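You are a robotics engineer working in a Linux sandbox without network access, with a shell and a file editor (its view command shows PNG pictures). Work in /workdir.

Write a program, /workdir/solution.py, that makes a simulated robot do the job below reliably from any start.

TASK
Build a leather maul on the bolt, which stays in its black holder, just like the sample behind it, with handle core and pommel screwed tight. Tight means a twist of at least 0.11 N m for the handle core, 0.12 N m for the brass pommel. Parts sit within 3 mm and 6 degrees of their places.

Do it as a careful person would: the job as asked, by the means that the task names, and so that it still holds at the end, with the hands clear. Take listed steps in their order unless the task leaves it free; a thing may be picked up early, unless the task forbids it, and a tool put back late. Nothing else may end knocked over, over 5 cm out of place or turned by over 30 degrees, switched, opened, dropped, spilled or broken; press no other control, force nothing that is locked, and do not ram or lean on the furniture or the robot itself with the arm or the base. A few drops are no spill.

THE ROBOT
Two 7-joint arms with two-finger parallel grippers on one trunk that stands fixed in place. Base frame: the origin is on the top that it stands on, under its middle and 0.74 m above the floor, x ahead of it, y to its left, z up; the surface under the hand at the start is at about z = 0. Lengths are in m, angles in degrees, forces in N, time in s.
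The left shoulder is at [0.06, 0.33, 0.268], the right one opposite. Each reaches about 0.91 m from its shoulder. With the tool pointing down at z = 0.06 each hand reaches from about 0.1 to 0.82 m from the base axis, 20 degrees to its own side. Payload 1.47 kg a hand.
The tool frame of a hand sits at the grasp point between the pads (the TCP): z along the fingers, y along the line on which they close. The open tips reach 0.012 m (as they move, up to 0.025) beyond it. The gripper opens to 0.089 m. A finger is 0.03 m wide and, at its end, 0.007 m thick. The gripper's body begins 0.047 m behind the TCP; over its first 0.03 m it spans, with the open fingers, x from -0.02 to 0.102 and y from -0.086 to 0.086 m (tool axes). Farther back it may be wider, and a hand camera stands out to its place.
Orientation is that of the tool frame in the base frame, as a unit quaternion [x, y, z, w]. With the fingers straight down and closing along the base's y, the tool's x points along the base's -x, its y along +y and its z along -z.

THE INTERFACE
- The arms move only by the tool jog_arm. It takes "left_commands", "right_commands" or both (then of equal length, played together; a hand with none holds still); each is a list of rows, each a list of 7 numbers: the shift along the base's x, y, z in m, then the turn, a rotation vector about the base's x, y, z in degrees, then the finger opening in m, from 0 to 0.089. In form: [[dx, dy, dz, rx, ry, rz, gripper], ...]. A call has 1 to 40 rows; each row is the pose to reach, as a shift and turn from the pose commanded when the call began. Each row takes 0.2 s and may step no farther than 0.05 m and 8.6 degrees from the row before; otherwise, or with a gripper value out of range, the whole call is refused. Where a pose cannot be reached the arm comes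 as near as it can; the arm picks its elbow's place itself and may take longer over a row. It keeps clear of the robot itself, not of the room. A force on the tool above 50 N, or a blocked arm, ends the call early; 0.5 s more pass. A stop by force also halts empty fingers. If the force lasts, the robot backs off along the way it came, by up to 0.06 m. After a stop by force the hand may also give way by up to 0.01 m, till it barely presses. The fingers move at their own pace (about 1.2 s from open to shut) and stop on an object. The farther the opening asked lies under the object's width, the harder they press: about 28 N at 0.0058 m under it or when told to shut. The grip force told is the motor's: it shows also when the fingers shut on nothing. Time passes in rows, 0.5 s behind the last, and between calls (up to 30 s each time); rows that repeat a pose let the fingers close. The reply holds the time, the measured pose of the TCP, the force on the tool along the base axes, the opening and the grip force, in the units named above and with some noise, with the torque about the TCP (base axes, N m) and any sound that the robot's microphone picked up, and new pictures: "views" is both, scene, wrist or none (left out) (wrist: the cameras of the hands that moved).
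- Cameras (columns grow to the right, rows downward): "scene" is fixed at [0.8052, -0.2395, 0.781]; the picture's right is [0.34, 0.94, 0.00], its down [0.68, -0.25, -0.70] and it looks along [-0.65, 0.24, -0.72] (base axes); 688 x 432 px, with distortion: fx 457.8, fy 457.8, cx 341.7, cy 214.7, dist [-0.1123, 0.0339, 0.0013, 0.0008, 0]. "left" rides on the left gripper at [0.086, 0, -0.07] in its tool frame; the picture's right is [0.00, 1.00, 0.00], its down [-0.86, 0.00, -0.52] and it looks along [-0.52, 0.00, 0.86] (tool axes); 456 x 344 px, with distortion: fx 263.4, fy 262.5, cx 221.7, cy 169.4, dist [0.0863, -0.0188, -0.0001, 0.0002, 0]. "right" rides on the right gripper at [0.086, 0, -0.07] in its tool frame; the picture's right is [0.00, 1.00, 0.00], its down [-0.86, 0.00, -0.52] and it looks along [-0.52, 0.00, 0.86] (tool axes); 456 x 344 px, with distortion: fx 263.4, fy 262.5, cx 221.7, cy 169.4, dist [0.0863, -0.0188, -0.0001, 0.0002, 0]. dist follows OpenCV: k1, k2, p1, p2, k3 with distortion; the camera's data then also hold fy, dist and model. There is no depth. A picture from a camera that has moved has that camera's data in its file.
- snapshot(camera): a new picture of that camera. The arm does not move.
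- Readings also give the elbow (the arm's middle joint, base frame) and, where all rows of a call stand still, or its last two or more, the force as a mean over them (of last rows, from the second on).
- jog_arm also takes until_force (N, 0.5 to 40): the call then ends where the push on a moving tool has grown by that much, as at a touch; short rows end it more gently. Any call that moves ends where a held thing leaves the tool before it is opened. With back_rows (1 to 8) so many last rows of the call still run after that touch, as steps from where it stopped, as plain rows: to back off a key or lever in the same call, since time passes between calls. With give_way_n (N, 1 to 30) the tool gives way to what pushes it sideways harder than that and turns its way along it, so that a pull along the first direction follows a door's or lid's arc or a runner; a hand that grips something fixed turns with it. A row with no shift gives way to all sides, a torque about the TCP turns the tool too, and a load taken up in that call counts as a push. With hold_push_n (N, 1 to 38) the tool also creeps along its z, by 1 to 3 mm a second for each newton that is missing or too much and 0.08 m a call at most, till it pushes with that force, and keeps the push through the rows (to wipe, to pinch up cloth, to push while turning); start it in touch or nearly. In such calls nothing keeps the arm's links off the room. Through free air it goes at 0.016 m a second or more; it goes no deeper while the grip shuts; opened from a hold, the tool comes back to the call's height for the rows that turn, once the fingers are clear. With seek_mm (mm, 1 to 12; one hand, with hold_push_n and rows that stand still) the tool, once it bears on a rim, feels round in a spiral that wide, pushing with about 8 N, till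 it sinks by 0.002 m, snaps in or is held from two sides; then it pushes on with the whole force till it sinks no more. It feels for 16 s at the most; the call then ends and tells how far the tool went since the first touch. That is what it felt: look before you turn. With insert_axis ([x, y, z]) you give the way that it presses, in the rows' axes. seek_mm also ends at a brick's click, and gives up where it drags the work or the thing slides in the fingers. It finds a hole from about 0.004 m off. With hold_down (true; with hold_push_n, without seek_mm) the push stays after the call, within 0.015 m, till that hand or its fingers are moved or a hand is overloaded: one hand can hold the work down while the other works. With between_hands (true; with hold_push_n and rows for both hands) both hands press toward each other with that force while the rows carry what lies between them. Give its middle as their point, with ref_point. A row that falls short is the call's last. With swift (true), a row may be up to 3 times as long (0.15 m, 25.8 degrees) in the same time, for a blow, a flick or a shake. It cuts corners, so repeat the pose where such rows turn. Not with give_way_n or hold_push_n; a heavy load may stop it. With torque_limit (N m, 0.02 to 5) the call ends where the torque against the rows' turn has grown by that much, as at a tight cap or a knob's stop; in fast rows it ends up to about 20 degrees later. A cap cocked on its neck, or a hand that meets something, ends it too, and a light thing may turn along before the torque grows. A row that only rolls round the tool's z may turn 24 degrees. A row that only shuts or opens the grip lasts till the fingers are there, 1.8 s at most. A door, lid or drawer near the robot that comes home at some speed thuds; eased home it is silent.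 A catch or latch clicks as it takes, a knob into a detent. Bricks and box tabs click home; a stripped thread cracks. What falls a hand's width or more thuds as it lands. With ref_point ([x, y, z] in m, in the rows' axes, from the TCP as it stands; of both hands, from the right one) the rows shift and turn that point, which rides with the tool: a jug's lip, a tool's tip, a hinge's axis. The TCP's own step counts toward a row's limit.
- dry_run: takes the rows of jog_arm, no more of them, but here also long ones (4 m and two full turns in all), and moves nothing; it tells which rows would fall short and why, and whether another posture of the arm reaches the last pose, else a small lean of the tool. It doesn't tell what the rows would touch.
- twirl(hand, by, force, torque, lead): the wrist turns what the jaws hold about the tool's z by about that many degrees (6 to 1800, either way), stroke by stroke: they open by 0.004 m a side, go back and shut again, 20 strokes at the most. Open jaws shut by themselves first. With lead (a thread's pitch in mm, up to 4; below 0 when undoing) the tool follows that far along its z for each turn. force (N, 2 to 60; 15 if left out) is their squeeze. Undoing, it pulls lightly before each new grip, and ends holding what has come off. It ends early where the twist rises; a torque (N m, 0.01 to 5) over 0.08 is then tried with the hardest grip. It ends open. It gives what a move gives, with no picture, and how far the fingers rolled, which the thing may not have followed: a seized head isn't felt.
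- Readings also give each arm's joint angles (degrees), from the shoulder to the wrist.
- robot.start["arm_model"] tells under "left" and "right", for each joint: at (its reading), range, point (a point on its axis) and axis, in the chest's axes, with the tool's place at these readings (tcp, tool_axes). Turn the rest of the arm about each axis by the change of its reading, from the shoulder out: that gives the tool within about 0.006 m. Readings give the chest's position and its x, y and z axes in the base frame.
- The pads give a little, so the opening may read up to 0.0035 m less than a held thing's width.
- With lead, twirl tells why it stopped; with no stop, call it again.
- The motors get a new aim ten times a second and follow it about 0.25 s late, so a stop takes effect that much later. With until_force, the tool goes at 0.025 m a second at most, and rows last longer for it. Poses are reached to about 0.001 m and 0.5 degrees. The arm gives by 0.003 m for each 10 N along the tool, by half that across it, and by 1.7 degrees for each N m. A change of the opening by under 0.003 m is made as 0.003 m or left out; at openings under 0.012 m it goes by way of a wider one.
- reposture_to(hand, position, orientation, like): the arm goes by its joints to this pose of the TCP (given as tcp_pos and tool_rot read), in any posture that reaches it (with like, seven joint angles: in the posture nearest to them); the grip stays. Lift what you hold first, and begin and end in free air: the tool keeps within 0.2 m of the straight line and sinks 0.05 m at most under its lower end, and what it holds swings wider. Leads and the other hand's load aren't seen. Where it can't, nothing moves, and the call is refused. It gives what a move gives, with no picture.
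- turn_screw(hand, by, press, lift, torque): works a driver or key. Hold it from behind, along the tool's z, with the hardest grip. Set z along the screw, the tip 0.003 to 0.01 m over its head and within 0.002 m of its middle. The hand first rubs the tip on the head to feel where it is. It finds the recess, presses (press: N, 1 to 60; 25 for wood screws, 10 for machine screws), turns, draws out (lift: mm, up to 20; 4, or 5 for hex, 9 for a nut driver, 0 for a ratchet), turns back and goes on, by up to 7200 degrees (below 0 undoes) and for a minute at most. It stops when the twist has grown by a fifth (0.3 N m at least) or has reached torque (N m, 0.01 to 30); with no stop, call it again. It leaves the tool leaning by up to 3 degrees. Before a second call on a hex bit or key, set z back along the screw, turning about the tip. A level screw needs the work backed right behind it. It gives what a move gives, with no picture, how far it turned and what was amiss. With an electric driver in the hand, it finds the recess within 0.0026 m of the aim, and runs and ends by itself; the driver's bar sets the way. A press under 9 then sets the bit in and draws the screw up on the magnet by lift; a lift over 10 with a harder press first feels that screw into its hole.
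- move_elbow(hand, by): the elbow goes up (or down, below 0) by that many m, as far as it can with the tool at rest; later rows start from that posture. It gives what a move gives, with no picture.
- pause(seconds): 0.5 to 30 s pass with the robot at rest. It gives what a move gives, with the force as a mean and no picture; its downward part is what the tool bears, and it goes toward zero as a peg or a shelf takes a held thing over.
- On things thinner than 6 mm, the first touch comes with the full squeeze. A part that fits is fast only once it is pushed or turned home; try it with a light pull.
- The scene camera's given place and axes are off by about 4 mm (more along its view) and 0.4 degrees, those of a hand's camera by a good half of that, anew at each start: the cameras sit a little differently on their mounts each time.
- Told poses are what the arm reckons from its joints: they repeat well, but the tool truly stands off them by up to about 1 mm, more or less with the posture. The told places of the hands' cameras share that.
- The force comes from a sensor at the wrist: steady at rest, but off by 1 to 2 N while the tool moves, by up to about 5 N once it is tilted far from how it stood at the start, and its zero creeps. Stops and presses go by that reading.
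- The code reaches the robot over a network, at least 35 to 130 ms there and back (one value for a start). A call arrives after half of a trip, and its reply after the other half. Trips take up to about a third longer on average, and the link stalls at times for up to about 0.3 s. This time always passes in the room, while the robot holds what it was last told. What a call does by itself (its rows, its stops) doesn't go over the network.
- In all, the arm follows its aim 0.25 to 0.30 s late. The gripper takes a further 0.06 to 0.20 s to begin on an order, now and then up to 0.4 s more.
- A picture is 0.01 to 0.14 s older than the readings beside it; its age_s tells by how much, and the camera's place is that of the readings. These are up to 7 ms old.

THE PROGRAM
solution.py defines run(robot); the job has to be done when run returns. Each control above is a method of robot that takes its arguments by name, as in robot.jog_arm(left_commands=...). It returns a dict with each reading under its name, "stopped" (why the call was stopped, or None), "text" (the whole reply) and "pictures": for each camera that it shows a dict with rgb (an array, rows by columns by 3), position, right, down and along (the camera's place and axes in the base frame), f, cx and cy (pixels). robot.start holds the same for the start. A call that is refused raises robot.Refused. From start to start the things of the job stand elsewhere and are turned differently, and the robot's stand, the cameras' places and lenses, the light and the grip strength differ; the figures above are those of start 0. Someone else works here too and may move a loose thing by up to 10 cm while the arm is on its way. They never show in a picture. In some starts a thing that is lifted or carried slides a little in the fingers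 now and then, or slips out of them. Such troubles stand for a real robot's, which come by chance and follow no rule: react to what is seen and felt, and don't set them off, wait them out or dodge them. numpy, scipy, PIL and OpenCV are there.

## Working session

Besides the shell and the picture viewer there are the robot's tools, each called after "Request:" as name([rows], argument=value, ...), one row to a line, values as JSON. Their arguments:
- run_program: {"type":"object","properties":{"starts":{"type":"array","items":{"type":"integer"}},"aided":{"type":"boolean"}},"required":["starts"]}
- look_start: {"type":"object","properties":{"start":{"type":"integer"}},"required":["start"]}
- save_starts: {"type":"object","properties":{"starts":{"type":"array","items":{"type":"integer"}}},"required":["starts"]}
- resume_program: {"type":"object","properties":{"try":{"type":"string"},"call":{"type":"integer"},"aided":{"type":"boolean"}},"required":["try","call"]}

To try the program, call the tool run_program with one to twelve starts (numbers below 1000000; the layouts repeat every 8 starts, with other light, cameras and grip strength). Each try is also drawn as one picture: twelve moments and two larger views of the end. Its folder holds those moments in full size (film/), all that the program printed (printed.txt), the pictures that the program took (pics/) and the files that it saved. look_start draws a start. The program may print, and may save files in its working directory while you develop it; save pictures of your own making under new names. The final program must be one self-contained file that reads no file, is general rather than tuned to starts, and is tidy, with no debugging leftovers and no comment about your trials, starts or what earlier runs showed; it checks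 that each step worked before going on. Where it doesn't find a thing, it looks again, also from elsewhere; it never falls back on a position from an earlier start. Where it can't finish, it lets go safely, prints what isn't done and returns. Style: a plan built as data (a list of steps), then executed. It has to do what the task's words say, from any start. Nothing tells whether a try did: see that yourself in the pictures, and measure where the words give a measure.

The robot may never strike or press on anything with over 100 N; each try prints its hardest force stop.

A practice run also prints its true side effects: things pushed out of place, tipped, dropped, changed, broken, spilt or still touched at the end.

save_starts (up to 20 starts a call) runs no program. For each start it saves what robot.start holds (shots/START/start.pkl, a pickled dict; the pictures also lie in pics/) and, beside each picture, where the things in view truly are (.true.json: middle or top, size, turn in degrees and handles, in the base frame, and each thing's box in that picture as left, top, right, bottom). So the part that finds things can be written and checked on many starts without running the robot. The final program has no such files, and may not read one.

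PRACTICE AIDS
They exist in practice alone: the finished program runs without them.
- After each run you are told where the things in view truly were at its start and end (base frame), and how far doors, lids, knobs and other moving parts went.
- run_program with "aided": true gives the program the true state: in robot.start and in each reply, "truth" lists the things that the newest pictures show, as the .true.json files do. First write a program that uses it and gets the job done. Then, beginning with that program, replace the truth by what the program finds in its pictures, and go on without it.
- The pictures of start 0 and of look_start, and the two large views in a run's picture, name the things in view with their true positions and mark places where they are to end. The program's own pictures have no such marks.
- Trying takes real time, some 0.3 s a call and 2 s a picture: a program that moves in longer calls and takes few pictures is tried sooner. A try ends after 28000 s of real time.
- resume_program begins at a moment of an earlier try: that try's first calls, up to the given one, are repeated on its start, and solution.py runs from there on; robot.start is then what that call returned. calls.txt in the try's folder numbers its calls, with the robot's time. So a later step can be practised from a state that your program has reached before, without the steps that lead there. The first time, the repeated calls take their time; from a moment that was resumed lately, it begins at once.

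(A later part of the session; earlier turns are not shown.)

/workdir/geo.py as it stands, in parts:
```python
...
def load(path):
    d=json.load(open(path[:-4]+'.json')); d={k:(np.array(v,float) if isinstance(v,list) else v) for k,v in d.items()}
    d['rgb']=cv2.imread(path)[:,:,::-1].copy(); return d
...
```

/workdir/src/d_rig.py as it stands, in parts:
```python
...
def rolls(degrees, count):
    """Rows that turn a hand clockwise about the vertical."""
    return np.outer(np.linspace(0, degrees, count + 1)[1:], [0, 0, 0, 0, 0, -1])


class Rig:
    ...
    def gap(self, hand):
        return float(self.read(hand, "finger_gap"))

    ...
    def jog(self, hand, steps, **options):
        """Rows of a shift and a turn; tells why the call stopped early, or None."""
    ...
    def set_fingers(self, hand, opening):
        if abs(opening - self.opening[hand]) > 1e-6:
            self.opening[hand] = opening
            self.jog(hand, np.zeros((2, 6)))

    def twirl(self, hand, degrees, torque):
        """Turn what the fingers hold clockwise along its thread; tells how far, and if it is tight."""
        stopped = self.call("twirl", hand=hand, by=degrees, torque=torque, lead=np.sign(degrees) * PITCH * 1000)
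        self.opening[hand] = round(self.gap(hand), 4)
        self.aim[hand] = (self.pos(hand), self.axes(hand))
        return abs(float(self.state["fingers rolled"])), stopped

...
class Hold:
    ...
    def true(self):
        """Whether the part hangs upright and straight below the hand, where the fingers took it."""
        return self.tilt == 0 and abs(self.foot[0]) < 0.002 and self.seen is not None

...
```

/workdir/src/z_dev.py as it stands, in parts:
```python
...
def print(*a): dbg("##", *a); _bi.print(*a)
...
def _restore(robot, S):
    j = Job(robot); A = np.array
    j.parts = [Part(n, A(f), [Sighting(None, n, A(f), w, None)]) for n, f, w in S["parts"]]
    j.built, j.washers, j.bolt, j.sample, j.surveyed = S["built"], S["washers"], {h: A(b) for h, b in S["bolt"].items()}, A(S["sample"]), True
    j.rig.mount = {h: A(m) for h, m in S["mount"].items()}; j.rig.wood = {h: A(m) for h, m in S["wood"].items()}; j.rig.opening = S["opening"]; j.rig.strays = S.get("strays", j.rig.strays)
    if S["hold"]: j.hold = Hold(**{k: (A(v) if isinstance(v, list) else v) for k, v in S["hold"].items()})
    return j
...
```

```bash
cd /workdir && cat src/a_kin.py src/z_dev.py build.sh exp.sh sumry.py; ls runs | tail -30
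```

```text
import heapq
from dataclasses import dataclass, field

import cv2
import numpy as np
from scipy.ndimage import map_coordinates, maximum_filter
from scipy.optimize import least_squares, linear_sum_assignment
from scipy.spatial.transform import Rotation

HANDS = ("right", "left")
UP = np.array([0.0, 0.0, 1.0])


class Failed(Exception):
    """A step could not be done."""


# --------------------------------------------------------------------------------------------
# The arms. Figures are those of the right arm with all joints at zero, from its shoulder;
# the left arm is its mirror image.
# --------------------------------------------------------------------------------------------

SHOULDER = np.array([0.06, -0.33, 0.268])
MIRROR = {"right": np.array([1.0, 1.0, 1.0]), "left": np.array([1.0, -1.0, 1.0])}
ELBOW = np.array([0.0525, 0.0, 0.293])
WRIST = np.array([-0.025, 0.0, 0.6355])
TCP = np.array([-0.101, 0.0, 0.8825])
JOINT_POINTS = (np.zeros(3), np.zeros(3), np.zeros(3), ELBOW, WRIST, WRIST, TCP)
TOOL_FLIP = np.array([-1.0, -1.0, 1.0])
JOINT_LOW = np.array([-165.0, -105.0, -165.0, 30.0, -150.0, -80.0, -160.0])
JOINT_HIGH = np.array([165.0, 105.0, 165.0, 174.0, 150.0, 150.0, 160.0])
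PARKED = np.array([95.0, 0.0, -125.0, 90.0, 0.0, 90.0, 0.0])
PALM_DEPTH = 0.047
FULL_OPENING = 0.089

LINK_CAPSULES = (
    (1, (0, 0, -0.08), (0, -0.003, 0), 0.050),
    (2, (0, 0.03, 0), (0, 0.085, 0), 0.052),
    (2, (0, 0.088, 0.03), (0, 0.085, 0.10), 0.044),
    (2, (0, 0.05, 0.12), (0, 0, 0.14), 0.048),
    (3, (0, 0, 0.18), (0.0525, 0.02, 0.293), 0.052),
    (4, (0.0525, -0.02, 0.293), (0.0525, -0.07, 0.293), 0.050),
    (4, (0.01, -0.065, 0.31), (-0.025, -0.05, 0.35), 0.046),
    (4, (-0.025, 0, 0.37), (-0.025, 0, 0.49), 0.043),
    (5, (-0.025, -0.03, 0.53), (-0.025, -0.065, 0.57), 0.034),
    (5, (-0.025, -0.06, 0.60), (-0.025, -0.055, 0.6355), 0.038),
    (6, (-0.025, -0.025, 0.6355), (-0.025, 0.008, 0.6355), 0.045),
    (6, (-0.06, 0, 0.625), (-0.095, 0, 0.62), 0.044),
    (6, (-0.101, 0, 0.645), (-0.101, 0, 0.7325), 0.040),
)


def other_hand(hand):
    return HANDS[1 - HANDS.index(hand)]


def beads(start, end, radius, spacing=0.035):
    """Spheres (x, y, z, radius) along a line."""
    count = int(np.ceil(np.linalg.norm(np.subtract(end, start)) / spacing)) + 1
    return np.column_stack([np.linspace(start, end, count), np.full(count, radius)])


LINK_SPHERES = np.vstack([beads(*capsule[1:]) for capsule in LINK_CAPSULES])
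LINK_OF_SPHERE = np.concatenate([[c[0]] * len(beads(*c[1:])) for c in LINK_CAPSULES])


def unit(v):
    return v / np.maximum(np.linalg.norm(v, axis=-1, keepdims=True), 1e-12)


def dot(a, b):
    return np.sum(a * b, axis=-1)


def wrap(degrees):
    return (degrees + 180.0) % 360.0 - 180.0


def turn(axis, degrees):
    """Rotation matrices about the y or z axis, for any array of angles."""
    c, s = np.cos(np.radians(degrees)), np.sin(np.radians(degrees))
    o, i = np.zeros_like(c), np.ones_like(c)
    cells = {"y": [c, o, s, o, i, o, -s, o, c], "z": [c, -s, o, s, c, o, o, o, i]}[axis]
    return np.stack(cells, axis=-1).reshape(np.shape(c) + (3, 3))


def tool_axes(yaw, tilt=0.0):
    """Fingers down, the camera on the side of `yaw`; a tilt leans the hand away from it."""
    return turn("z", yaw) @ np.diag([1.0, -1.0, -1.0]) @ turn("y", tilt)


def link_frames(joints):
    """Rotation and shift of each link of the right arm, for an array of postures."""
    rot = np.broadcast_to(np.eye(3), (len(joints), 3, 3))
    pos = np.broadcast_to(SHOULDER, (len(joints), 3))
    frames = []
    for i, point in enumerate(JOINT_POINTS):
        turned = rot @ turn("zy"[i % 2], joints[:, i])
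        rot, pos = turned, pos + (rot - turned) @ point
        frames.append((rot, pos))
    return frames


def forward(hand, joints):
    """Places and axes of the tool for an array of postures."""
    rot, pos = link_frames(np.atleast_2d(joints))[-1]
    mirror = MIRROR[hand]
    return (rot @ TCP + pos) * mirror, rot * TOOL_FLIP * np.outer(mirror, mirror)


def inverse(hand, pos, axes, swing, flipped):
    """Postures that reach the poses, or NaN. `swing` sets the wrist round the tool's axis."""
    mirror = MIRROR[hand]
    rot7 = axes * np.outer(mirror, mirror) * TOOL_FLIP
    z6 = rot7[..., 2]
    reach = pos * mirror - SHOULDER
    inward = unit(dot(reach, z6)[..., None] * z6 - reach)
    angle = np.radians(swing)[..., None]
    x6 = np.cos(angle) * inward + np.sin(angle) * np.cross(z6, inward)
    y6 = np.cross(z6, x6)
    q7 = np.arctan2(dot(rot7[..., 0], y6), dot(rot7[..., 0], x6))
    wrist = reach + (WRIST - TCP)[0] * x6 + (WRIST - TCP)[2] * z6
    fore = WRIST - ELBOW
    with np.errstate(invalid="ignore", divide="ignore"):
        bend = np.arccos((dot(wrist, wrist) - ELBOW @ ELBOW - fore @ fore)
                         / (2 * np.linalg.norm(ELBOW) * np.linalg.norm(fore)))
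        q4 = bend + np.arctan2(ELBOW[0], ELBOW[2]) - np.arctan2(fore[0], fore[2])
        rot4 = turn("y", np.degrees(q4))
        local = ELBOW + rot4 @ fore
        slope = np.arctan2(local[..., 0], local[..., 2])
        line = unit(wrist)
        across = unit(y6 - dot(y6, line)[..., None] * line)
        share = (-dot(y6, line) / dot(y6, across) / np.tan(q4 - slope))[..., None]
        outward = share * across + np.sqrt(1 - share ** 2) * np.cross(across, line)
    rot3 = np.stack([outward, np.cross(line, outward), line], axis=-1) @ turn("y", -np.degrees(slope))
    sign = np.where(flipped, -1.0, 1.0)
    q1 = np.arctan2(sign * rot3[..., 1, 2], sign * rot3[..., 0, 2])
    q2 = sign * np.arccos(np.clip(rot3[..., 2, 2], -1, 1))
    q3 = np.arctan2(sign * rot3[..., 2, 1], -sign * rot3[..., 2, 0])
    rest = np.swapaxes(rot3 @ rot4, -1, -2) @ np.stack(np.broadcast_arrays(x6, y6, z6), axis=-1)
    q5 = np.arctan2(-rest[..., 0, 1], rest[..., 1, 1])
    q6 = np.arctan2(-rest[..., 2, 0], rest[..., 2, 2])
    return np.degrees(np.stack(np.broadcast_arrays(q1, q2, q3, q4, q5, q6, q7), axis=-1))


def in_range(joints):
    return np.all((joints >= JOINT_LOW) & (joints <= JOINT_HIGH), axis=-1)


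def tip_reach(opening):
    """How far the finger tips stand out beyond the TCP; they swing on 55 mm links."""
    return np.sqrt(0.055 ** 2 - (opening / 2 - 0.009) ** 2) - 0.030


def hand_spheres(opening):
    """The gripper as spheres in the tool frame; the first two mark the middles of the pads."""
    tip, pad = tip_reach(opening), opening / 2
    pads = [(0, side * (pad + 0.002), tip - 0.014, 0.002) for side in (-1, 1)]
    half = [(x, pad + 0.0035, tip - 0.004, 0.004) for x in (-0.0115, 0.0, 0.0115)]
    half += [(x, pad + 0.005, tip - 0.016, 0.007) for x in (-0.009, 0.009)]
    half += [(x, pad + 0.007, tip - 0.032, 0.009) for x in (-0.008, 0.008)]
    half += [(0, pad + 0.013, tip - 0.046, 0.015), (0, pad + 0.024, tip - 0.060, 0.013),
             (0, 0.046 + 0.32 * opening, -0.04 - 0.33 * opening, 0.013),
             (0, 0.032, -0.067, 0.022), (0, 0.023, -0.095, 0.030), (0, 0.012, -0.130, 0.038),
             (0, 0.044, -0.168, 0.015)]
    middle = [(0, 0, -0.067, 0.022), (-0.041, 0, -0.100, 0.025), (-0.041, 0, -0.125, 0.025),
              (0.087, 0, -0.072, 0.022), (0.055, 0, -0.100, 0.012)]
    half = np.array(half)
    return np.vstack([pads, half, half * [1, -1, 1, 1], middle])


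def arm_spheres(hand, joints, tool_spheres):
    """Centres (posture, sphere, 3) and radii of the links' spheres, then of the tool's."""
    frames = link_frames(joints)
    centres = [LINK_SPHERES[LINK_OF_SPHERE == i + 1, :3] @ np.swapaxes(rot, 1, 2) + pos[:, None]
               for i, (rot, pos) in enumerate(frames[:6])]
    rot, pos = frames[6]
    on_tool = tool_spheres[:, :3] * MIRROR[hand] * TOOL_FLIP + TCP
    centres.append(on_tool @ np.swapaxes(rot, 1, 2) + pos[:, None])
    radii = np.concatenate([LINK_SPHERES[:, 3], tool_spheres[:, 3]])
    return np.concatenate(centres, axis=1) * MIRROR[hand], radii


# --------------------------------------------------------------------------------------------
# Free space and paths through it
# --------------------------------------------------------------------------------------------

WALL_X = -0.175
# The robot keeps GUARD from its own arms and stays outside the balls round their bases;
# the middles of its pads keep PAD_GUARD from those balls.
GUARD, PAD_GUARD = 0.011, 0.024
BASE_BALLS = np.array([(x, y, z, radius) for y in (-0.33, 0.33) for x, z, radius in (
    (0.033, 0.081, 0.063), (0.074, 0.063, 0.064), (0.068, 0.135, 0.053))])
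TRUNK_SPHERES = np.vstack([beads((0, 0, 0.10), (-0.14, 0, 0.85), 0.020, 0.025),
                           beads((-0.07, 0.008, 0.092), (0.048, 0.008, 0.092), 0.022, 0.02),
                           beads((-0.07, -0.008, 0.092), (0.048, -0.008, 0.092), 0.022, 0.02), BASE_BALLS])
TRUNK_PILLARS = [(0, 0, 0.050, 0.047), (0, 0, 0.042, 0.085)] + [
    (0.06, y, radius, top) for y in (-0.33, 0.33) for radius, top in ((0.064, 0.012), (0.047, 0.32))]
NEIGHBOURS = ((0.42, 0.07), (0.55, 0.33))   # beyond this |y|, other work stands this high


def sphere_gaps(centres, radii, others, other_radii):
    squares = (dot(centres, centres)[..., None] + dot(others, others)[..., None, :]
               - 2 * centres @ np.swapaxes(others, -1, -2))
    return np.sqrt(np.maximum(squares, 0)) - radii[:, None] - other_radii


def pillar_gaps(centres, radii, pillars):
    """Gaps to upright cylinders (x, y, radius, top) that stand on the bench."""
    aside = np.hypot(centres[..., 0, None] - pillars[:, 0],
                     centres[..., 1, None] - pillars[:, 1]) - pillars[:, 2]
    above = centres[..., 2, None] - pillars[:, 3]
    outside = np.hypot(np.maximum(aside, 0), np.maximum(above, 0))
    return outside + np.minimum(np.maximum(aside, above), 0) - radii[:, None]


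class Space:
    """What one arm has to keep clear of, given the other arm's posture."""

    def __init__(self, hand, other_joints, pillars):
        self.hand = hand
        centres, radii = arm_spheres(other_hand(hand), other_joints[None], hand_spheres(FULL_OPENING))
        self.spheres = np.vstack([TRUNK_SPHERES, np.column_stack([centres[0], radii + GUARD])])
        self.pillars = np.array(TRUNK_PILLARS + list(pillars), float)

    def clearance(self, joints, tool_spheres, bench=True):
        """The least gap at each posture. The links are known less exactly than the hand."""
        centres, radii = arm_spheres(self.hand, np.atleast_2d(joints), tool_spheres)
        link = np.concatenate([LINK_OF_SPHERE, np.full(len(tool_spheres), 7)])
        own, outer, moving = link <= 2, link >= 5, link >= 2
        own_radii, radii = radii[own] + GUARD, radii + np.where(link < 7, 0.004, 0.0)
        c, r, pads = centres[:, moving], radii[moving], centres[:, link == 7][:, :2]
        gaps = [sphere_gaps(c, r, self.spheres[:, :3], self.spheres[:, 3]).min(axis=(1, 2)),
                sphere_gaps(centres[:, outer], radii[outer], centres[:, own], own_radii).min(axis=(1, 2)),
                sphere_gaps(pads, np.full(2, PAD_GUARD), BASE_BALLS[:, :3], BASE_BALLS[:, 3]).min(axis=(1, 2)),
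                pillar_gaps(centres[:, outer], radii[outer], self.pillars).min(axis=(1, 2)),
                (c[..., 0] - r - WALL_X).min(axis=1)]
        for beyond, height in NEIGHBOURS:
            gaps.append((np.maximum(beyond - np.abs(c[..., 1]), c[..., 2] - height) - r).min(axis=1))
        solid = np.ones(len(r), bool) if bench else r > 0.01
        gaps.append((c[:, solid, 2] - r[solid]).min(axis=1))
        return np.min(gaps, axis=0)


def stopovers(hand, start, goal, rng, count):
    """Postures with the fingers down that a path may pass through."""
    ends, _ = forward(hand, np.array([start, goal]))
    pos = rng.uniform((0.16, -0.36, 0.16), (0.48, 0.36, 0.40), (count, 3))
    near = ends[rng.integers(0, 2, count)] + rng.uniform((0, -0.06, 0), (0.16, 0.06, 0.25), (count, 3))
    pos = np.where(rng.random((count, 1)) < 0.5, near, pos)
    joints = inverse(hand, pos, tool_axes(np.zeros(count)), rng.uniform(-30, 30, count),
                     rng.random(count) < 0.5)
    share = np.clip(rng.uniform(-0.5, 1.5, count), 0, 1)
    joints[:, 6] = start[6] + share * (goal[6] - start[6])
    return joints[in_range(joints)]


def find_path(space, start, goal, tool_spheres, rng, margin=0.025):
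    """Postures from start to goal between which the joints can move straight, or None."""
    ends = np.array([start, goal])
    end_pos, _ = forward(space.hand, ends)
    end_gap = space.clearance(ends, tool_spheres)
    end_gap = np.minimum(0.7 * end_gap, end_gap - 0.002)

    def clear(joints):
        pos, _ = forward(space.hand, joints)
        away = np.linalg.norm(pos[:, None] - end_pos, axis=2)
        need = np.minimum(margin, (end_gap + 0.1 * away).min(axis=1))
        return space.clearance(joints, tool_spheres) >= need

    def line_clear(a, b):
        line = np.linspace(a, b, int(np.abs(b - a).max() / 1.5) + 3)
        return clear(line[::6]).all() and clear(line).all()

    if line_clear(start, goal):
        return [goal]
    for count in (200, 600):
        nodes = stopovers(space.hand, start, goal, rng, count)
        nodes = np.vstack([ends, nodes[clear(nodes)]])
        heights = forward(space.hand, nodes)[0][:, 2]
        cost = np.linalg.norm((nodes[:, None] - nodes) * [1, 1, 0.7, 1, 0.5, 0.5, 0.2], axis=2)
        cost += 10 + 50 * heights
        queue, came_from = [(0.0, 0.0, 0, 0)], {}
        for _ in range(4 * count):
            if not queue:
                break
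            _, spent, node, parent = heapq.heappop(queue)
            if node in came_from or (node and not line_clear(nodes[parent], nodes[node])):
                continue
            came_from[node] = parent
            if node == 1:
                path = []
                while node:
                    path.insert(0, nodes[node])
                    node = came_from[node]
                return path
            for i in set(range(len(nodes))) - set(came_from):
                ahead = 0.0 if i == 1 else 1.5 * cost[i, 1]
                heapq.heappush(queue, (spent + cost[node, i] + ahead, spent + cost[node, i], i, node))
    return None



# ---- development wrapper (not part of the final program)
import pickle as _pk, time as _time, traceback as _tb, builtins as _bi
np.set_printoptions(precision=1, suppress=True, linewidth=200)
_f = open("dbg.txt", "w")
def dbg(*a): _f.write(" ".join(map(str, a)) + "\n"); _f.flush()
def print(*a): dbg("##", *a); _bi.print(*a)
_N = [0]; _T0 = _time.time(); _views = []
_call = Rig.call
def _logged(self, control, **k):
    _N[0] += 1
    try: r = _call(self, control, **k)
    except Exception as e:
        dbg(_N[0], control, "EXC", e); raise
    if control == "snapshot": dbg(_N[0], "snap", k["camera"]); return r
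    h = k.get("hand") or ("left" if "left_commands" in k else "right")
    ex = {a: b for a, b in k.items() if a not in ("hand", "position", "orientation", "like") and not a.endswith("commands")}
    if "like" in k: ex["dq"] = int(np.abs(self.joints(h) - k["like"]).max())
    if h + "_commands" in k: c = k[h + "_commands"]; ex["n"] = len(c); ex["d"] = (np.array(c[-1]) * [1e3, 1e3, 1e3, 1, 1, 1, 1e3]).round(1).tolist()
    dbg(_N[0], "%.1f" % self.state["time_s"], control[:5], h[0], self.pos(h) * 1000, self.joints(h).round().astype(int), "F", self.read(h, "wrist_force"), "T", (self.read(h, "ft_torque") * 1000).round().astype(int), "g %.1f/%.0f" % (self.gap(h) * 1000, self.read(h, "gripper_force")), str(ex).replace("'", ""), r or "")
    extra = [l for l in self.state["text"].split("\n") if not l.startswith(("left_", "right_", "time_s", "chest")) and l.strip()]
    if extra and (r or control not in ("reposture_to",) and (len(ex) > 3 or control != "jog_arm") or any(not l.startswith(("left joints allow", "right joints allow")) for l in extra)): dbg("     >", " | ".join(extra)[:500])
    return r
Rig.call = _logged
_ERR = []
def _track(name):
    f = getattr(Rig, name)
    def g(self, hand, *a, **k):
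        r = f(self, hand, *a, **k)
        _ERR.append((name, hand, _N[0], self.pos(hand) - self.aim[hand][0], Rotation.from_matrix(self.axes(hand) @ self.aim[hand][1].T).as_rotvec(degrees=True), r, dict(k)))
        return r
    setattr(Rig, name, g)
_track("jog"); _track("follow")
_look = Rig.look
def _look2(self, hand):
    v = _look(self, hand); v.n = _N[0]
    j = _JOB[0]
    _views.append(dict(n=_N[0], hand=hand, pic=dict(self.state["pictures"][hand], position=v.told_pos), gap=self.gap(hand), mount=self.mount[hand], wood=v.wood, pos=self.pos(hand), axes=self.axes(hand),
                       hold=None if j.hold is None else dict(vars(j.hold)), built=list(j.built), bolt=dict(j.bolt), parts=[(p.name, p.foot) for p in j.parts], by=_tb.extract_stack()[-2].name))
    return v
Rig.look = _look2
_JOB = [None]; _STATES = {}
def _state(j):
    return dict(parts=[(p.name, p.foot.tolist(), p.weight) for p in j.parts], built=list(j.built), washers=j.washers, bolt={h: b.tolist() for h, b in j.bolt.items()},
                sample=None if j.sample is None else j.sample.tolist(), mount={h: m.tolist() for h, m in j.rig.mount.items()}, wood={h: None if m is None else m.tolist() for h, m in j.rig.wood.items()},
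                opening=dict(j.rig.opening), strays={h: [np.mean(s, axis=0).tolist()] * 20 if s else [] for h, s in j.rig.strays.items()}, hold=None if j.hold is None else {k: (v.tolist() if isinstance(v, np.ndarray) else v) for k, v in vars(j.hold).items()})
_init = Job.__init__
def _init2(self, robot):
    _init(self, robot); _JOB[0] = self
Job.__init__ = _init2
def _wrap(name):
    f = getattr(Job, name)
    def g(self, *a, **k):
        if name in ("thread", "screw", "inspect"):
            _STATES[_N[0]] = _state(self)
            dbg("=====", name, *a, "after call", _N[0], "real %.0f" % (_time.time() - _T0))
        r = f(self, *a, **k)
        if name == "plan_grasp": dbg("  grasp", r[0].name, r[0].foot[:2] * 1000, r[1].hand, "tilt", r[1].tilt, "clear %.0f" % (r[1].clearance * 1000), r[1].postures[0].round().astype(int))
        if name == "see_held": dbg("  held", (r - self.hold.foot) * 1000)
        if name == "tighten": dbg("  twist %.3f" % r)
        if name == "lower": dbg("  above %.1f" % (r * 1000))
        if name == "survey":
            dbg("  bolt", {h: b * 1000 for h, b in self.bolt.items()}, "sample", self.sample * 1000, [w[:3] for w in self.washers])
            dbg("  parts", "; ".join("%s %d %d w%.1f" % (p.name, *p.foot[:2] * 1000, p.weight) for p in self.parts))
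        return r
    setattr(Job, name, g)
    PLAN[:] = [(w, g if act is f else act, *rest) for w, act, *rest in PLAN]
for _n in ("thread", "screw", "inspect", "plan_grasp", "survey", "see_held", "lower", "tighten"):
    if hasattr(Job, _n): _wrap(_n)
def _restore(robot, S):
    j = Job(robot); A = np.array
    j.parts = [Part(n, A(f), [Sighting(None, n, A(f), w, None)]) for n, f, w in S["parts"]]
    j.built, j.washers, j.bolt, j.sample, j.surveyed = S["built"], S["washers"], {h: A(b) for h, b in S["bolt"].items()}, A(S["sample"]), True
    j.rig.mount = {h: A(m) for h, m in S["mount"].items()}; j.rig.wood = {h: A(m) for h, m in S["wood"].items()}; j.rig.opening = S["opening"]; j.rig.strays = S.get("strays", j.rig.strays)
    if S["hold"]: j.hold = Hold(**{k: (A(v) if isinstance(v, list) else v) for k, v in S["hold"].items()})
    return j
_run = run
def run(robot):
    try:
        if "_experiment" in globals(): _experiment(robot)
        else: _run(robot)
    except Exception:
        dbg(_tb.format_exc()); _bi.print(_tb.format_exc()[-600:])
    finally:
        if _JOB[0]: _STATES[_N[0]] = _state(_JOB[0])
        _pk.dump(_ERR, open("err.pkl", "wb")); _pk.dump(_views, open("views.pkl", "wb")); _pk.dump(_STATES, open("states.pkl", "wb"))
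        dbg("end real %.0f" % (_time.time() - _T0))
#!/bin/bash
# build.sh final | dev [extra files]
cd /workdir
if [ "$1" = final ]; then cat src/[a-e]_*.py > solution.py; else shift; cat src/[a-e]_*.py src/z_dev.py "$@" > solution.py; fi
python3 -m py_compile solution.py && wc -l solution.py
#!/bin/bash
# exp.sh RUN CALL file : dev build that resumes with the job's state of that call
cd /workdir
python3 - "$1" "$2" > tmp/state.py <<'P'
import pickle,sys
S=pickle.load(open(f'runs/{sys.argv[1]}/states.pkl','rb')); k=int(sys.argv[2])
if k not in S: print(sorted(S),file=sys.stderr); k=min(c for c in S if c>=k)
print('_S=',repr(S[k]).replace('np.float64','').replace('np.int64','')); print('_N[0]=',sys.argv[2])
P
./build.sh dev tmp/state.py $3
import sys,re
for run in sys.argv[1:]:
    print('#',run)
    out=[]
    for l in open(f'runs/{run}/dbg.txt'):
        l=l.rstrip()
        if l.startswith('====='): m=re.match(r'===== (\w+) (.*?) ?after call (\d+)',l); out.append('\n%s@%s:'%(m.group(2)[:7] or m.group(1),m.group(3)))
        elif l.startswith('  grasp'): m=re.search(r'\[(.*?)\] (\w)\w+ tilt (\S+) clear (\d+)',l); out.append('G(%s)%s t%s c%s'%(','.join('%.0f'%float(x) for x in m.group(1).split()),m.group(2),m.group(3),m.group(4)))
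        elif l.startswith('  held'): v=re.findall(r'-?[\d.]+',l); out.append('h%s,%s'%(v[0],v[1]))
        elif l.startswith('  above'): out.append('a'+l.split()[1])
        elif l.startswith('  twist'): out.append('TW'+l.split()[1])
        elif l.startswith('##'): out.append('<<'+l[3:].replace('; trying again','')[-45:]+'>>')
        elif 'seek_mm:' in l: out.append('SEEK')
        elif 'hold_push_n: 15' in l: out.append('PUSH')
        elif 'fingers rolled' in l: out.append('tw'+re.search(r'rolled: (\S+)',l).group(1)+('!' if 'stopped' in l else ''))
    print(' '.join(out))
003_start0
004_start0
005_start5
006_start0
006_start1
006_start2
006_start3
006_start4
006_start6
006_start7
007_start0
008_start0
009_start0
010_start0
011_start0
012_start0
013_start0
014_start0
014_start1
014_start2
014_start3
015_start3
016_start16
016_start17
016_start18
016_start19
016_start20
016_start21
016_start22
016_start23
```

```bash
cd /workdir && grep -n -A45 "===== screw handle" runs/016_start17/dbg.txt | tail -40 | cut -c1-420; echo; grep -n -A60 "===== screw handle" runs/014_start0/dbg.txt | grep -A1 twirl | cut -c1-520; grep -n -A70 "===== screw brass" runs/014_start0/dbg.txt | grep -A1 twirl | cut -c1-520
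```

```text
337-267 snap left
338-268 415.4 repos l [  48.2 -145.4  126.2] [  87    9    4  124   -1   47 -153] F [ 0.6 -0.1 -0.1] T [  0  80 -10] g 26.0/0 {dq: 4} 
339-269 snap left
340-270 416.5 jog_a l [  49.5 -145.5  119.9] [  87    9    4  125   -1   46 -153] F [0.6 0.  0.1] T [-10  90  10] g 26.0/0 {until_force: 6, n: 1, d: [1.0, -0.5, -6.0, 0.0, -0.0, 0.0, 26.0]} 
341-271 418.9 jog_a l [  49.2 -145.9   96.2] [  87   12    5  126   -2   42 -152] F [0.6 0.2 0.1] T [-40  90  10] g 26.0/0 {until_force: 6, n: 9, d: [0.0, 0.0, -24.0, -0.0, 0.0, 0.0, 26.0]} 
342-272 420.6 jog_a l [  49.2 -145.8   96.1] [  87   12    5  126   -2   42 -152] F [0.4 0.2 0.2] T [-30  70   0] g 14.0/17 {n: 2, d: [0.0, 0.0, 0.0, 0.0, 0.0, 0.0, 6.0]} 
343-273 snap left
344-  held [ 0.1 -0.3  0. ]
345-274 422.0 jog_a l [  47.8 -145.   125.9] [  86    9    5  124   -1   47 -152] F [ 0.4 -0.4 -1.7] T [ 60  60 -20] g 14.0/17 {n: 3, d: [-1.0, 0.5, 30.0, 0.0, 0.0, 0.0, 6.0]} 
346-275 423.0 repos l [  48.4 -145.9  181.1] [  86    4    6  120   -1   56 -153] F [ 0.9  0.1 -1.2] T [-10 120 -10] g 14.0/17 {dq: 6} 
347-276 426.5 repos l [ 122.3 -108.4  212.1] [ 78  -4   4 124   0  60 -66] F [ 0.4  0.  -1.6] T [ 0 60  0] g 14.0/16 {dq: 0} 
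348-277 429.0 repos l [181.5 -58.4 238.5] [ 66 -12   7 128   1  64  20] F [ 0.5 -0.1 -1.1] T [30 60  0] g 14.0/17 {dq: 5} 
349-278 431.6 repos l [225.3  -0.  259.2] [ 65 -20  -1 132  -1  68 109] F [ 0.2 -0.1 -1.6] T [10 20  0] g 14.0/17 {dq: 1} 
350-279 snap left
351-  held [-0.  -0.2 -0. ]
352-280 432.8 jog_a l [225.7  -0.3 226.1] [ 64 -19  -1 136   0  63 109] F [ 0.5 -0.3 -1.3] T [40 70  0] g 14.0/17 {n: 2, d: [-0.0, 0.0, -33.0, -0.0, -0.0, 0.0, 6.0]} 
353-281 436.1 jog_a l [225.3  -0.1 209.9] [ 64 -18   0 138   0  60 109] F [ 0.1  0.2 -1.4] T [-20  60 -10] g 14.0/17 {until_force: 4, n: 11, d: [0.0, 0.0, -16.0, 0.0, 0.0, 0.0, 6.0]} stopped in row 11 (left hand): the force on the tool changed by as much as was asked; the commanded pose now lies on the row's line, as far along as the tool got
354-     > left joints allow a turn about the tool's z of: [330.0, -70.0] | stopped in row 11 (left hand): the force on the tool changed by as much as was asked; the commanded pose now lies on the row's line, as far along as the tool got
355-  above -0.5
356-282 439.2 jog_a l [226.1  -0.7 208.9] [ 85 -19 -21 138  -8  60 -86] F [0.2 0.7 3.8] T [130 130  10] g 14.0/16 {hold_push_n: 5, torque_limit: 0.1, n: 10, d: [0.0, 0.0, 0.0, 0.0, 0.0, -200.0, 6.0]} 
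357-     > left joints allow a turn about the tool's z of: [130.0, -270.0]
358-283 478.6 twirl l [226.3  -0.6 206.7] [ 85 -19 -20 139  -8  59 -25] F [ 0.3  0.1 -0.3] T [-20  40 -10] g 22.4/0 {by: 480, torque: 0.13, lead: np.float64(1.5)} 
359-     > fingers rolled: 480.0 | strokes: 5
360-284 508.7 twirl l [226.2   0.4 204.6] [  94  -21  -29  139  -11   59 -143] F [ 0.4 -0.1  0.3] T [20 60  0] g 22.4/0 {by: 480, torque: 0.13, lead: np.float64(1.5)} 
361-     > fingers rolled: 480.0 | strokes: 4
362-285 567.3 twirl l [226.7  -0.8 203.2] [ 86 -19 -21 139  -7  59 -34] F [ 0.4 -0.3 -0.1] T [ 50  50 -10] g 22.1/0 {by: 480, torque: 0.13, lead: np.float64(1.5)} the twist at the wrist rose to the torque asked for
363-     > fingers rolled: 410.0 | strokes: 7 | stopped: the twist at the wrist rose to the torque asked for
364-286 568.7 jog_a l [226.7  -0.8 203.2] [ 86 -19 -21 139  -7  59 -34] F [ 0.4 -0.3 -0.1] T [ 50  60 -10] g 22.1/0 {n: 4, d: [0.0, 0.0, 0.0, 0.0, 0.0, 0.0, 22.1]} 
365-287 570.4 jog_a l [226.6  -0.8 203.2] [ 86 -19 -21 139  -7  59 -34] F [ 0.1 -0.2 -0.1] T [ 40  50 -10] g 14.0/15 {n: 2, d: [0.0, 0.0, 0.0, 0.0, 0.0, 0.0, 6.0]} 
366-288 572.2 jog_a l [226.2  -0.9 203.2] [ 87 -19 -22 139  -8  59 -41] F [-0.3 -0.2 -0.2] T [20 80 20] g 14.0/15 {n: 6, d: [0.0, 0.0, 0.0, 0.0, 0.0, -8.0, 6.0]} 
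367-289 574.3 jog_a l [226.3  -0.9 203.2] [ 88 -19 -23 139  -8  59 -49] F [ 0.1 -0.4  0. ] T [ 20 100  50] g 14.0/15 {n: 6, d: [0.0, 0.0, 0.0, 0.0, 0.0, -8.0, 6.0]} 
368-290 576.2 jog_a l [226.4  -1.1 203.2] [ 88 -19 -24 139  -8  59 -57] F [ 0.  -0.3 -0.1] T [20 90 40] g 14.0/15 {n: 6, d: [0.0, 0.0, 0.0, 0.0, 0.0, -8.0, 6.0]} 
369-291 578.0 jog_a l [226.6  -1.  203.2] [ 89 -19 -24 139  -9  60 -64] F [ 0.  -0.2 -0.3] T [80 90 50] g 14.0/15 {n: 6, d: [0.0, 0.0, 0.0, 0.0, 0.0, -8.0, 6.0]} 
370-292 579.9 jog_a l [226.6  -1.1 203.2] [ 90 -19 -25 138  -9  60 -72] F [ 0.  -0.3 -0.4] T [30 70 40] g 14.0/16 {n: 6, d: [0.0, 0.0, 0.0, 0.0, 0.0, -8.0, 6.0]} 
371-293 581.7 jog_a l [226.5  -0.9 203.1] [ 91 -19 -26 139 -10  60 -80] F [ 0.1 -0.3 -0.1] T [50 90 50] g 14.0/16 {n: 6, d: [0.0, 0.0, 0.0, 0.0, 0.0, -8.0, 6.0]} 
372-  twist 0.060
373-294 583.2 jog_a l [226.5  -0.9 203.1] [ 91 -19 -26 139 -10  60 -80] F [ 0.6 -0.5 -0.2] T [ 80  90 -10] g 26.5/0 {n: 2, d: [0.0, 0.0, 0.0, 0.0, 0.0, 0.0, 26.0]} 
374-295 585.0 jog_a l [226.8  -0.2 304.3] [ 92 -23 -24 125  -9  77 -79] F [ 0.7 -0.2 -0.3] T [ 50  90 -10] g 26.5/0 {n: 6, d: [0.0, 0.0, 100.6, 0.0, 0.0, 0.0, 26.0]} 
375-## Stopped because the handle core took a twist of only 0.06 N m. Not done: screw the handle core tight; put on leather washer 1 of 11; put on leather washer 2 of 11; put on leather washer 3 of 11; put on leather washer 4 of 11; put on leather washer 5 of 11; put on leather washer 6 of 11; put on leather washer 7 of 11; put on leather washer 8 of 11; put on leather washer 9 of 11; put on leather washer 10 of 11; 
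376-end real 1174

269-216 370.2 twirl l [226.2   0.2 206.2] [ 135  -41  -61  136  -37   72 -176] F [-0.4 -0.6 -0.5] T [ 9. -6.  0.] g 22.1 {by: 480, torque: 0.13, lead: np.float64(1.5)} 
270-     > fingers rolled: 480.0 | strokes: 4
271-217 409.7 twirl l [226.   -0.  204.6] [  98  -20  -32  138  -12   61 -137] F [-0.5 -0.6 -0.3] T [ 8. -7. -1.] g 22.1 {by: 480, torque: 0.13, lead: np.float64(1.5)} 
272-     > fingers rolled: 480.0 | strokes: 4
273-218 445.7 twirl l [225.5  -1.  203.1] [ 88 -19 -23 139  -8  59 -28] F [-0.6 -0.5 -0.6] T [ 7. -9.  0.] g 22.1 {by: 480, torque: 0.13, lead: np.float64(1.5)} the twist at the wrist rose to the torque asked for
274-     > fingers rolled: 296.0 | strokes: 4 | stopped: the twist at the wrist rose to the torque asked for
275-219 459.0 twirl l [225.4  -1.1 203. ] [ 91 -19 -26 139 -10  60 -63] F [-0.5 -0.8 -0.3] T [13. -7.  0.] g 22.1 {by: 60, torque: 0.16, lead: np.float64(1.5)} the twist at the wrist rose to the torque asked for
276-     > fingers rolled: 15.0 | strokes: 2 | stopped: the twist at the wrist rose to the torque asked for
658-519 984.7 twirl r [225.3  -0.3 254.8] [ 32 -23  27 133  11  69  24] F [-1.4  0.2  0. ] T [ -3. -21.   0.] g 50.4 {by: 480, torque: 0.18, lead: np.float64(1.5)} 
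659-     > fingers rolled: 480.0 | strokes: 5
660-520 1016.6 twirl r [224.3  -0.9 252.7] [  9 -31  46 132  24  72 133] F [-1.5  0.5  0.1] T [ -7. -21.  -1.] g 50.4 {by: 480, torque: 0.18, lead: np.float64(1.5)} 
661-     > fingers rolled: 480.0 | strokes: 4
662-521 1052.7 twirl r [225.2  -0.7 251.5] [ 24 -25  33 133  15  69  63] F [-1.3  0.8  0. ] T [-11. -20.   0.] g 50.4 {by: 480, torque: 0.18, lead: np.float64(1.5)} the twist at the wrist rose to the torque asked for
663-     > fingers rolled: 261.0 | strokes: 4 | stopped: the twist at the wrist rose to the torque asked for
664-522 1065.9 twirl r [225.1  -0.4 251.5] [ 22 -26  35 133  17  69  75] F [-1.5  1.1  0.4] T [-16. -22.  -1.] g 50.4 {by: 60, torque: 0.2, lead: np.float64(1.5)} the twist at the wrist rose to the torque asked for
665-     > fingers rolled: 1.0 | strokes: 2 | stopped: the twist at the wrist rose to the torque asked for
```

```bash
cd /workdir && ls runs/016_start17 runs/014_start0; cat runs/014_start0/printed.txt | tail -5; grep -n -A14 "def screw" tmp/src_014/e_job.py; sed -n '/def screw/,/def inspect/p' tmp/src_014/e_job.py
```

```text
runs/014_start0:
calls.txt
dbg.txt
err.pkl
film
film.png
pics
printed.txt
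solution.py
states.pkl
views.pkl

runs/016_start17:
calls.txt
dbg.txt
err.pkl
film
film.png
pics
printed.txt
solution.py
states.pkl
views.pkl
the brown washer has slid in the fingers; trying again
357:    def screw(self, name, entry, torques):
358-        """Set a part on the thread, `entry` deep, and turn it till it is tight."""
359-        rig = self.rig
360-        self.fetch(name)
361-        hand = self.hold.hand
362-        level = self.over_rod(name, roll=-110 * MIRROR[hand][1])
363-        try:
364-            self.lower(hand, level + self.rod_top() - 0.008, 0.001, 4)
365-            rig.look(hand)
366-            rig.jog(hand, np.outer(np.arange(1, 11), [0, 0, 0, 0, 0, -20]), hold_push_n=5, torque_limit=0.1)
367-            rig.look(hand)
368-            self.hold = None
369-            for _ in range(6):
370-                turned, stopped = rig.twirl(hand, 480, torques[0])
371-                if stopped:
    def screw(self, name, entry, torques):
        """Set a part on the thread, `entry` deep, and turn it till it is tight."""
        rig = self.rig
        self.fetch(name)
        hand = self.hold.hand
        level = self.over_rod(name, roll=-110 * MIRROR[hand][1])
        try:
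            self.lower(hand, level + self.rod_top() - 0.008, 0.001, 4)
            rig.look(hand)
            rig.jog(hand, np.outer(np.arange(1, 11), [0, 0, 0, 0, 0, -20]), hold_push_n=5, torque_limit=0.1)
            rig.look(hand)
            self.hold = None
            for _ in range(6):
                turned, stopped = rig.twirl(hand, 480, torques[0])
                if stopped:
                    break
            rig.twirl(hand, 60, torques[1])
            rig.look(hand)
            self.built.append(name)
        finally:
            self.withdraw(hand)

    def inspect(self):
```

```bash
cd /workdir && for s in 16 17 18 19 20 21 23; do echo "start $s: $(grep -o 'g [0-9.]*/[0-9]*' runs/016_start$s/dbg.txt | awk -F'[ /]' '$3>0{k=int($2+0.5); s[k]+=$3; n[k]++} END{for(k in s) printf "%d:%.0f ", k, s[k]/n[k]}' | tr ' ' '\n' | sort -n | tr '\n' ' ') $(grep twist runs/016_start$s/dbg.txt | grep '^  twist')"; done
cat > tmp/e1.py <<'E'
def _experiment(robot):
    j = _restore(robot, _S); rig = j.rig; h = "left"
    rig.opening[h] = rig.gap(h)
    rig.set_fingers(h, 0.0)
    rig.jog(h, np.zeros((4, 6)))
    for lim in (0.05, 0.08, 0.11, 0.14, 0.2):
        rig.jog(h, rolls(12, 12), torque_limit=lim)
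    rig.jog(h, np.zeros((4, 6)))
    for lim in (0.08, 0.11, 0.14):
        rig.jog(h, rolls(20, 2), torque_limit=lim)
    rig.set_fingers(h, 0.022)
    for t in (0.13, 0.16, 0.2, 0.25):
        rig.twirl(h, 60, t)
E
./exp.sh 016_start17 285 tmp/e1.py
```

```text
start 16: 14:21 37:22 41:19 44:16 47:19 48:16 53:17 57:22    twist 0.100
start 17: 14:16 38:22 40:21 45:22 46:22 47:21 48:21 52:21 57:22    twist 0.060
start 18: 14:21 38:27 41:22 44:16 47:27 49:22 51:16 53:22 57:22    twist 0.100
start 19: 14:18 37:18 40:18 43:18 47:18 48:21 52:18 53:18 56:19    twist 0.080
start 20: 14:21 37:28 40:27 44:26 47:26 48:27 49:27 51:21 55:18    twist 0.070
start 21: 14:21 37:27 40:27 44:26 45:27 46:28 47:16 48:27 51:19 56:27    twist 0.080
start 23: 14:23 38:20 40:16 41:18 45:17 47:18 48:19 52:16 57:16    twist 0.100
1577 solution.py[43, 54, 56, 81, 102, 120, 140, 147, 166, 208, 226, 244, 264, 295]
```

Request:
resume_program(try="016_start17", call=285)

```text
start 17: the program ran to its end; ended at 641 s after 16 calls; force stops 0; side effects: none; picture: runs/017_start17/film.png
truly, at the start (base frame, m): wide brass plate middle [0.148, -0.208, 0.004], turned 121.0 degrees; largest rawhide disc middle [0.416, -0.108, 0.007], turned 85.0 degrees; large rawhide disc middle [0.249, -0.116, 0.007], turned 92.0 degrees; middling rawhide disc middle [0.016, -0.236, 0.007], turned 126.0 degrees; small rawhide disc middle [0.385, -0.025, 0.007], turned 69.0 degrees; smallest rawhide disc middle [0.332, -0.097, 0.007], turned 97.0 degrees; steel spacer middle [0.395, -0.204, 0.004], turned 112.0 degrees; leather washer middle [0.222, 0.265, 0.005], turned 88.0 degrees; leather washer middle [0.302, 0.054, 0.005], turned 122.0 degrees; leather washer middle [0.093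, 0.093, 0.005], turned 70.0 degrees; leather washer middle [0.372, 0.289, 0.005], turned 65.0 degrees; leather washer middle [0.261, 0.128, 0.005], turned 85.0 degrees; leather washer middle [0.174, 0.196, 0.005], turned 95.0 degrees; leather washer middle [0.34, 0.124, 0.005], turned 61.0 degrees; leather washer middle [0.292, 0.318, 0.005], turned 88.0 degrees; leather washer middle [0.32, 0.219, 0.005], turned 68.0 degrees
truly, at the end (base frame, m): largest rawhide disc middle [0.225, 0.0, 0.037], turned 73.0 degrees; large rawhide disc middle [0.225, 0.0, 0.051], turned 97.0 degrees; middling rawhide disc middle [0.225, 0.0, 0.065], turned 158.0 degrees; small rawhide disc middle [0.225, 0.0, 0.079], turned 51.0 degrees; smallest rawhide disc middle [0.225, 0.0, 0.093], turned 89.0 degrees; steel spacer middle [0.225, 0.0, 0.104], turned 104.0 degrees; leather washer middle [0.222, 0.265, 0.005], turned 88.0 degrees; leather washer middle [0.302, 0.054, 0.005], turned 122.0 degrees; leather washer middle [0.093, 0.093, 0.005], turned 70.0 degrees; leather washer middle [0.372, 0.289, 0.005], turned 65.0 degrees; leather washer middle [0.261, 0.128, 0.005], turned 85.0 degrees; leather washer middle [0.174, 0.196, 0.005], turned 95.0 degrees; leather washer middle [0.34, 0.124, 0.005], turned 61.0 degrees; leather washer middle [0.292, 0.318, 0.005], turned 88.0 degrees; leather washer middle [0.32, 0.219, 0.005], turned 68.0 degrees; leather washer middle [0.109, -0.003, 0.005], turned 65.0 degrees
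```

```bash
cd /workdir && cat runs/017_start17/dbg.txt | cut -c1-400
```

```text
286 568.7 jog_a l [226.6  -0.6 203.2] [ 86 -19 -21 139  -7  59 -34] F [ 0.1 -0.3  0. ] T [ 60  60 -10] g 14.0/22 {n: 2, d: [0.0, 0.0, 0.0, 0.0, 0.0, 0.0, 0.0]} 
287 570.2 jog_a l [226.6  -0.6 203.2] [ 86 -19 -21 139  -7  59 -34] F [ 0.2 -0.3 -0.1] T [ 60  60 -10] g 14.0/22 {n: 4, d: [0.0, 0.0, 0.0, 0.0, 0.0, 0.0, 0.0]} 
288 571.3 jog_a l [226.5  -0.6 203.2] [ 86 -19 -21 139  -7  59 -35] F [ 0.1 -0.1 -0.2] T [ 10  70 -10] g 14.0/22 {torque_limit: 0.05, n: 12, d: [0.0, 0.0, 0.0, 0.0, 0.0, -12.0, 0.0]} stopped in row 3 (left hand): the torque grew by the amount asked; the commanded pose is now the measured one
     > left joints allow a turn about the tool's z of: [180.0, -220.0] | stopped in row 3 (left hand): the torque grew by the amount asked; the commanded pose is now the measured one
289 574.9 jog_a l [226.5  -0.6 203.2] [ 86 -19 -22 139  -8  59 -42] F [ 0.4 -0.2 -0.1] T [ 30 140 -10] g 14.0/22 {torque_limit: 0.08, n: 12, d: [0.0, 0.0, 0.0, 0.0, 0.0, -12.0, 0.0]} stopped in row 9 (left hand): the torque grew by the amount asked; the commanded pose is now the measured one
     > left joints allow a turn about the tool's z of: [180.0, -230.0] | stopped in row 9 (left hand): the torque grew by the amount asked; the commanded pose is now the measured one
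290 576.7 jog_a l [226.2  -0.8 203.1] [ 87 -19 -22 139  -8  59 -45] F [ 0.3 -0.3  0.2] T [40 90  0] g 14.0/22 {torque_limit: 0.11, n: 12, d: [0.0, 0.0, 0.0, 0.0, 0.0, -12.0, 0.0]} stopped in row 5 (left hand): the torque grew by the amount asked; the commanded pose is now the measured one
     > left joints allow a turn about the tool's z of: [170.0, -230.0] | stopped in row 5 (left hand): the torque grew by the amount asked; the commanded pose is now the measured one
291 580.2 jog_a l [226.   -1.1 203.1] [ 88 -19 -23 139  -8  59 -57] F [-0.1 -0.2  0. ] T [30 80 70] g 14.0/22 {torque_limit: 0.14, n: 12, d: [0.0, 0.0, 0.0, 0.0, 0.0, -12.0, 0.0]} 
292 583.3 jog_a l [226.5  -0.8 203.1] [ 90 -19 -25 139  -9  59 -68] F [0.  0.  0.2] T [20 90 80] g 14.0/22 {torque_limit: 0.2, n: 12, d: [0.0, 0.0, 0.0, 0.0, 0.0, -12.0, 0.0]} 
293 584.7 jog_a l [226.5  -0.8 203.1] [ 90 -19 -25 139  -9  59 -68] F [-0.1  0.   0.1] T [ 0 80 60] g 14.0/22 {n: 4, d: [0.0, 0.0, 0.0, 0.0, 0.0, 0.0, 0.0]} 
294 585.8 jog_a l [226.   -0.8 203. ] [ 92 -19 -27 139 -10  60 -88] F [ 0.1 -0.1 -0.3] T [ 20 100  40] g 14.0/22 {torque_limit: 0.08, n: 2, d: [0.0, 0.0, 0.0, 0.0, 0.0, -20.0, 0.0]} 
295 586.8 jog_a l [226.2  -0.6 203. ] [  96  -20  -31  139  -12   60 -106] F [-0.2  0.  -0.2] T [-10 110  70] g 14.0/22 {torque_limit: 0.11, n: 2, d: [0.0, 0.0, 0.0, 0.0, 0.0, -20.0, 0.0]} 
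296 587.9 jog_a l [226.1  -0.5 203. ] [  99  -21  -33  139  -13   60 -125] F [ 0.1 -0.4 -0.1] T [20 70 50] g 14.0/22 {torque_limit: 0.14, n: 2, d: [0.0, 0.0, 0.0, 0.0, 0.0, -20.0, 0.0]} 
297 589.4 jog_a l [226.1  -0.5 202.9] [  99  -21  -33  139  -13   60 -124] F [ 0.7 -0.3 -0.1] T [40 90 10] g 22.4/0 {n: 2, d: [0.0, 0.0, 0.0, 0.0, 0.0, 0.0, 22.0]} 
298 598.2 twirl l [225.8  -0.5 202.9] [ 119  -28  -51  138  -24   64 -176] F [ 0.5 -0.3 -0.2] T [50 80  0] g 22.4/0 {by: 60, torque: 0.13, lead: np.float64(1.5)} 
     > fingers rolled: 60.0 | strokes: 1
299 613.2 twirl l [226.    0.4 203. ] [ 128  -34  -57  137  -30   67 -175] F [ 0.4  0.  -0.2] T [ 10  70 -10] g 22.1/0 {by: 60, torque: 0.16, lead: np.float64(1.5)} 
     > fingers rolled: 60.0 | strokes: 1
300 627.6 twirl l [225.1   1.3 202.8] [ 126  -33  -56  137  -29   66 -175] F [ 0.6 -0.2 -0.3] T [ 20 100 -10] g 22.1/0 {by: 60, torque: 0.2, lead: np.float64(1.5)} 
     > fingers rolled: 60.0 | strokes: 1
301 640.8 twirl l [225.    1.5 202.4] [ 133  -39  -60  137  -35   70 -175] F [ 0.3 -0.2 -0.2] T [20 30  0] g 22.1/0 {by: 60, torque: 0.25, lead: np.float64(1.5)} 
     > fingers rolled: 60.0 | strokes: 1
end real 1364
```

```bash
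cd /workdir && python3 - <<'E'
import json,glob
for f in sorted(glob.glob('shots/1/pics/*.true.json')):
    d=json.load(open(f))
    L=d if isinstance(d,list) else d.get('things',d)
    for t in L:
        s=json.dumps(t)
        if any(k in s for k in ('core','pommel','bolt','sample','holder')): print(f[-25:],s[:600])
E
ls runs/017_start17 runs/017_start17/film; cat runs/017_start17/calls.txt | tail -5 | cut -c1-300
```

```text
runs/017_start17:
calls.txt
dbg.txt
err.pkl
film
film.png
printed.txt
solution.py
states.pkl
views.pkl

runs/017_start17/film:
00_0s.png
01_25s.png
02_58s.png
03_94s.png
04_120s.png
05_150s.png
06_188s.png
07_235s.png
08_294s.png
09_382s.png
10_509s.png
11_641s.png
297 589.4 s jog_arm
298 598.2 s twirl
299 613.2 s twirl
300 627.6 s twirl
301 640.8 s twirl
```

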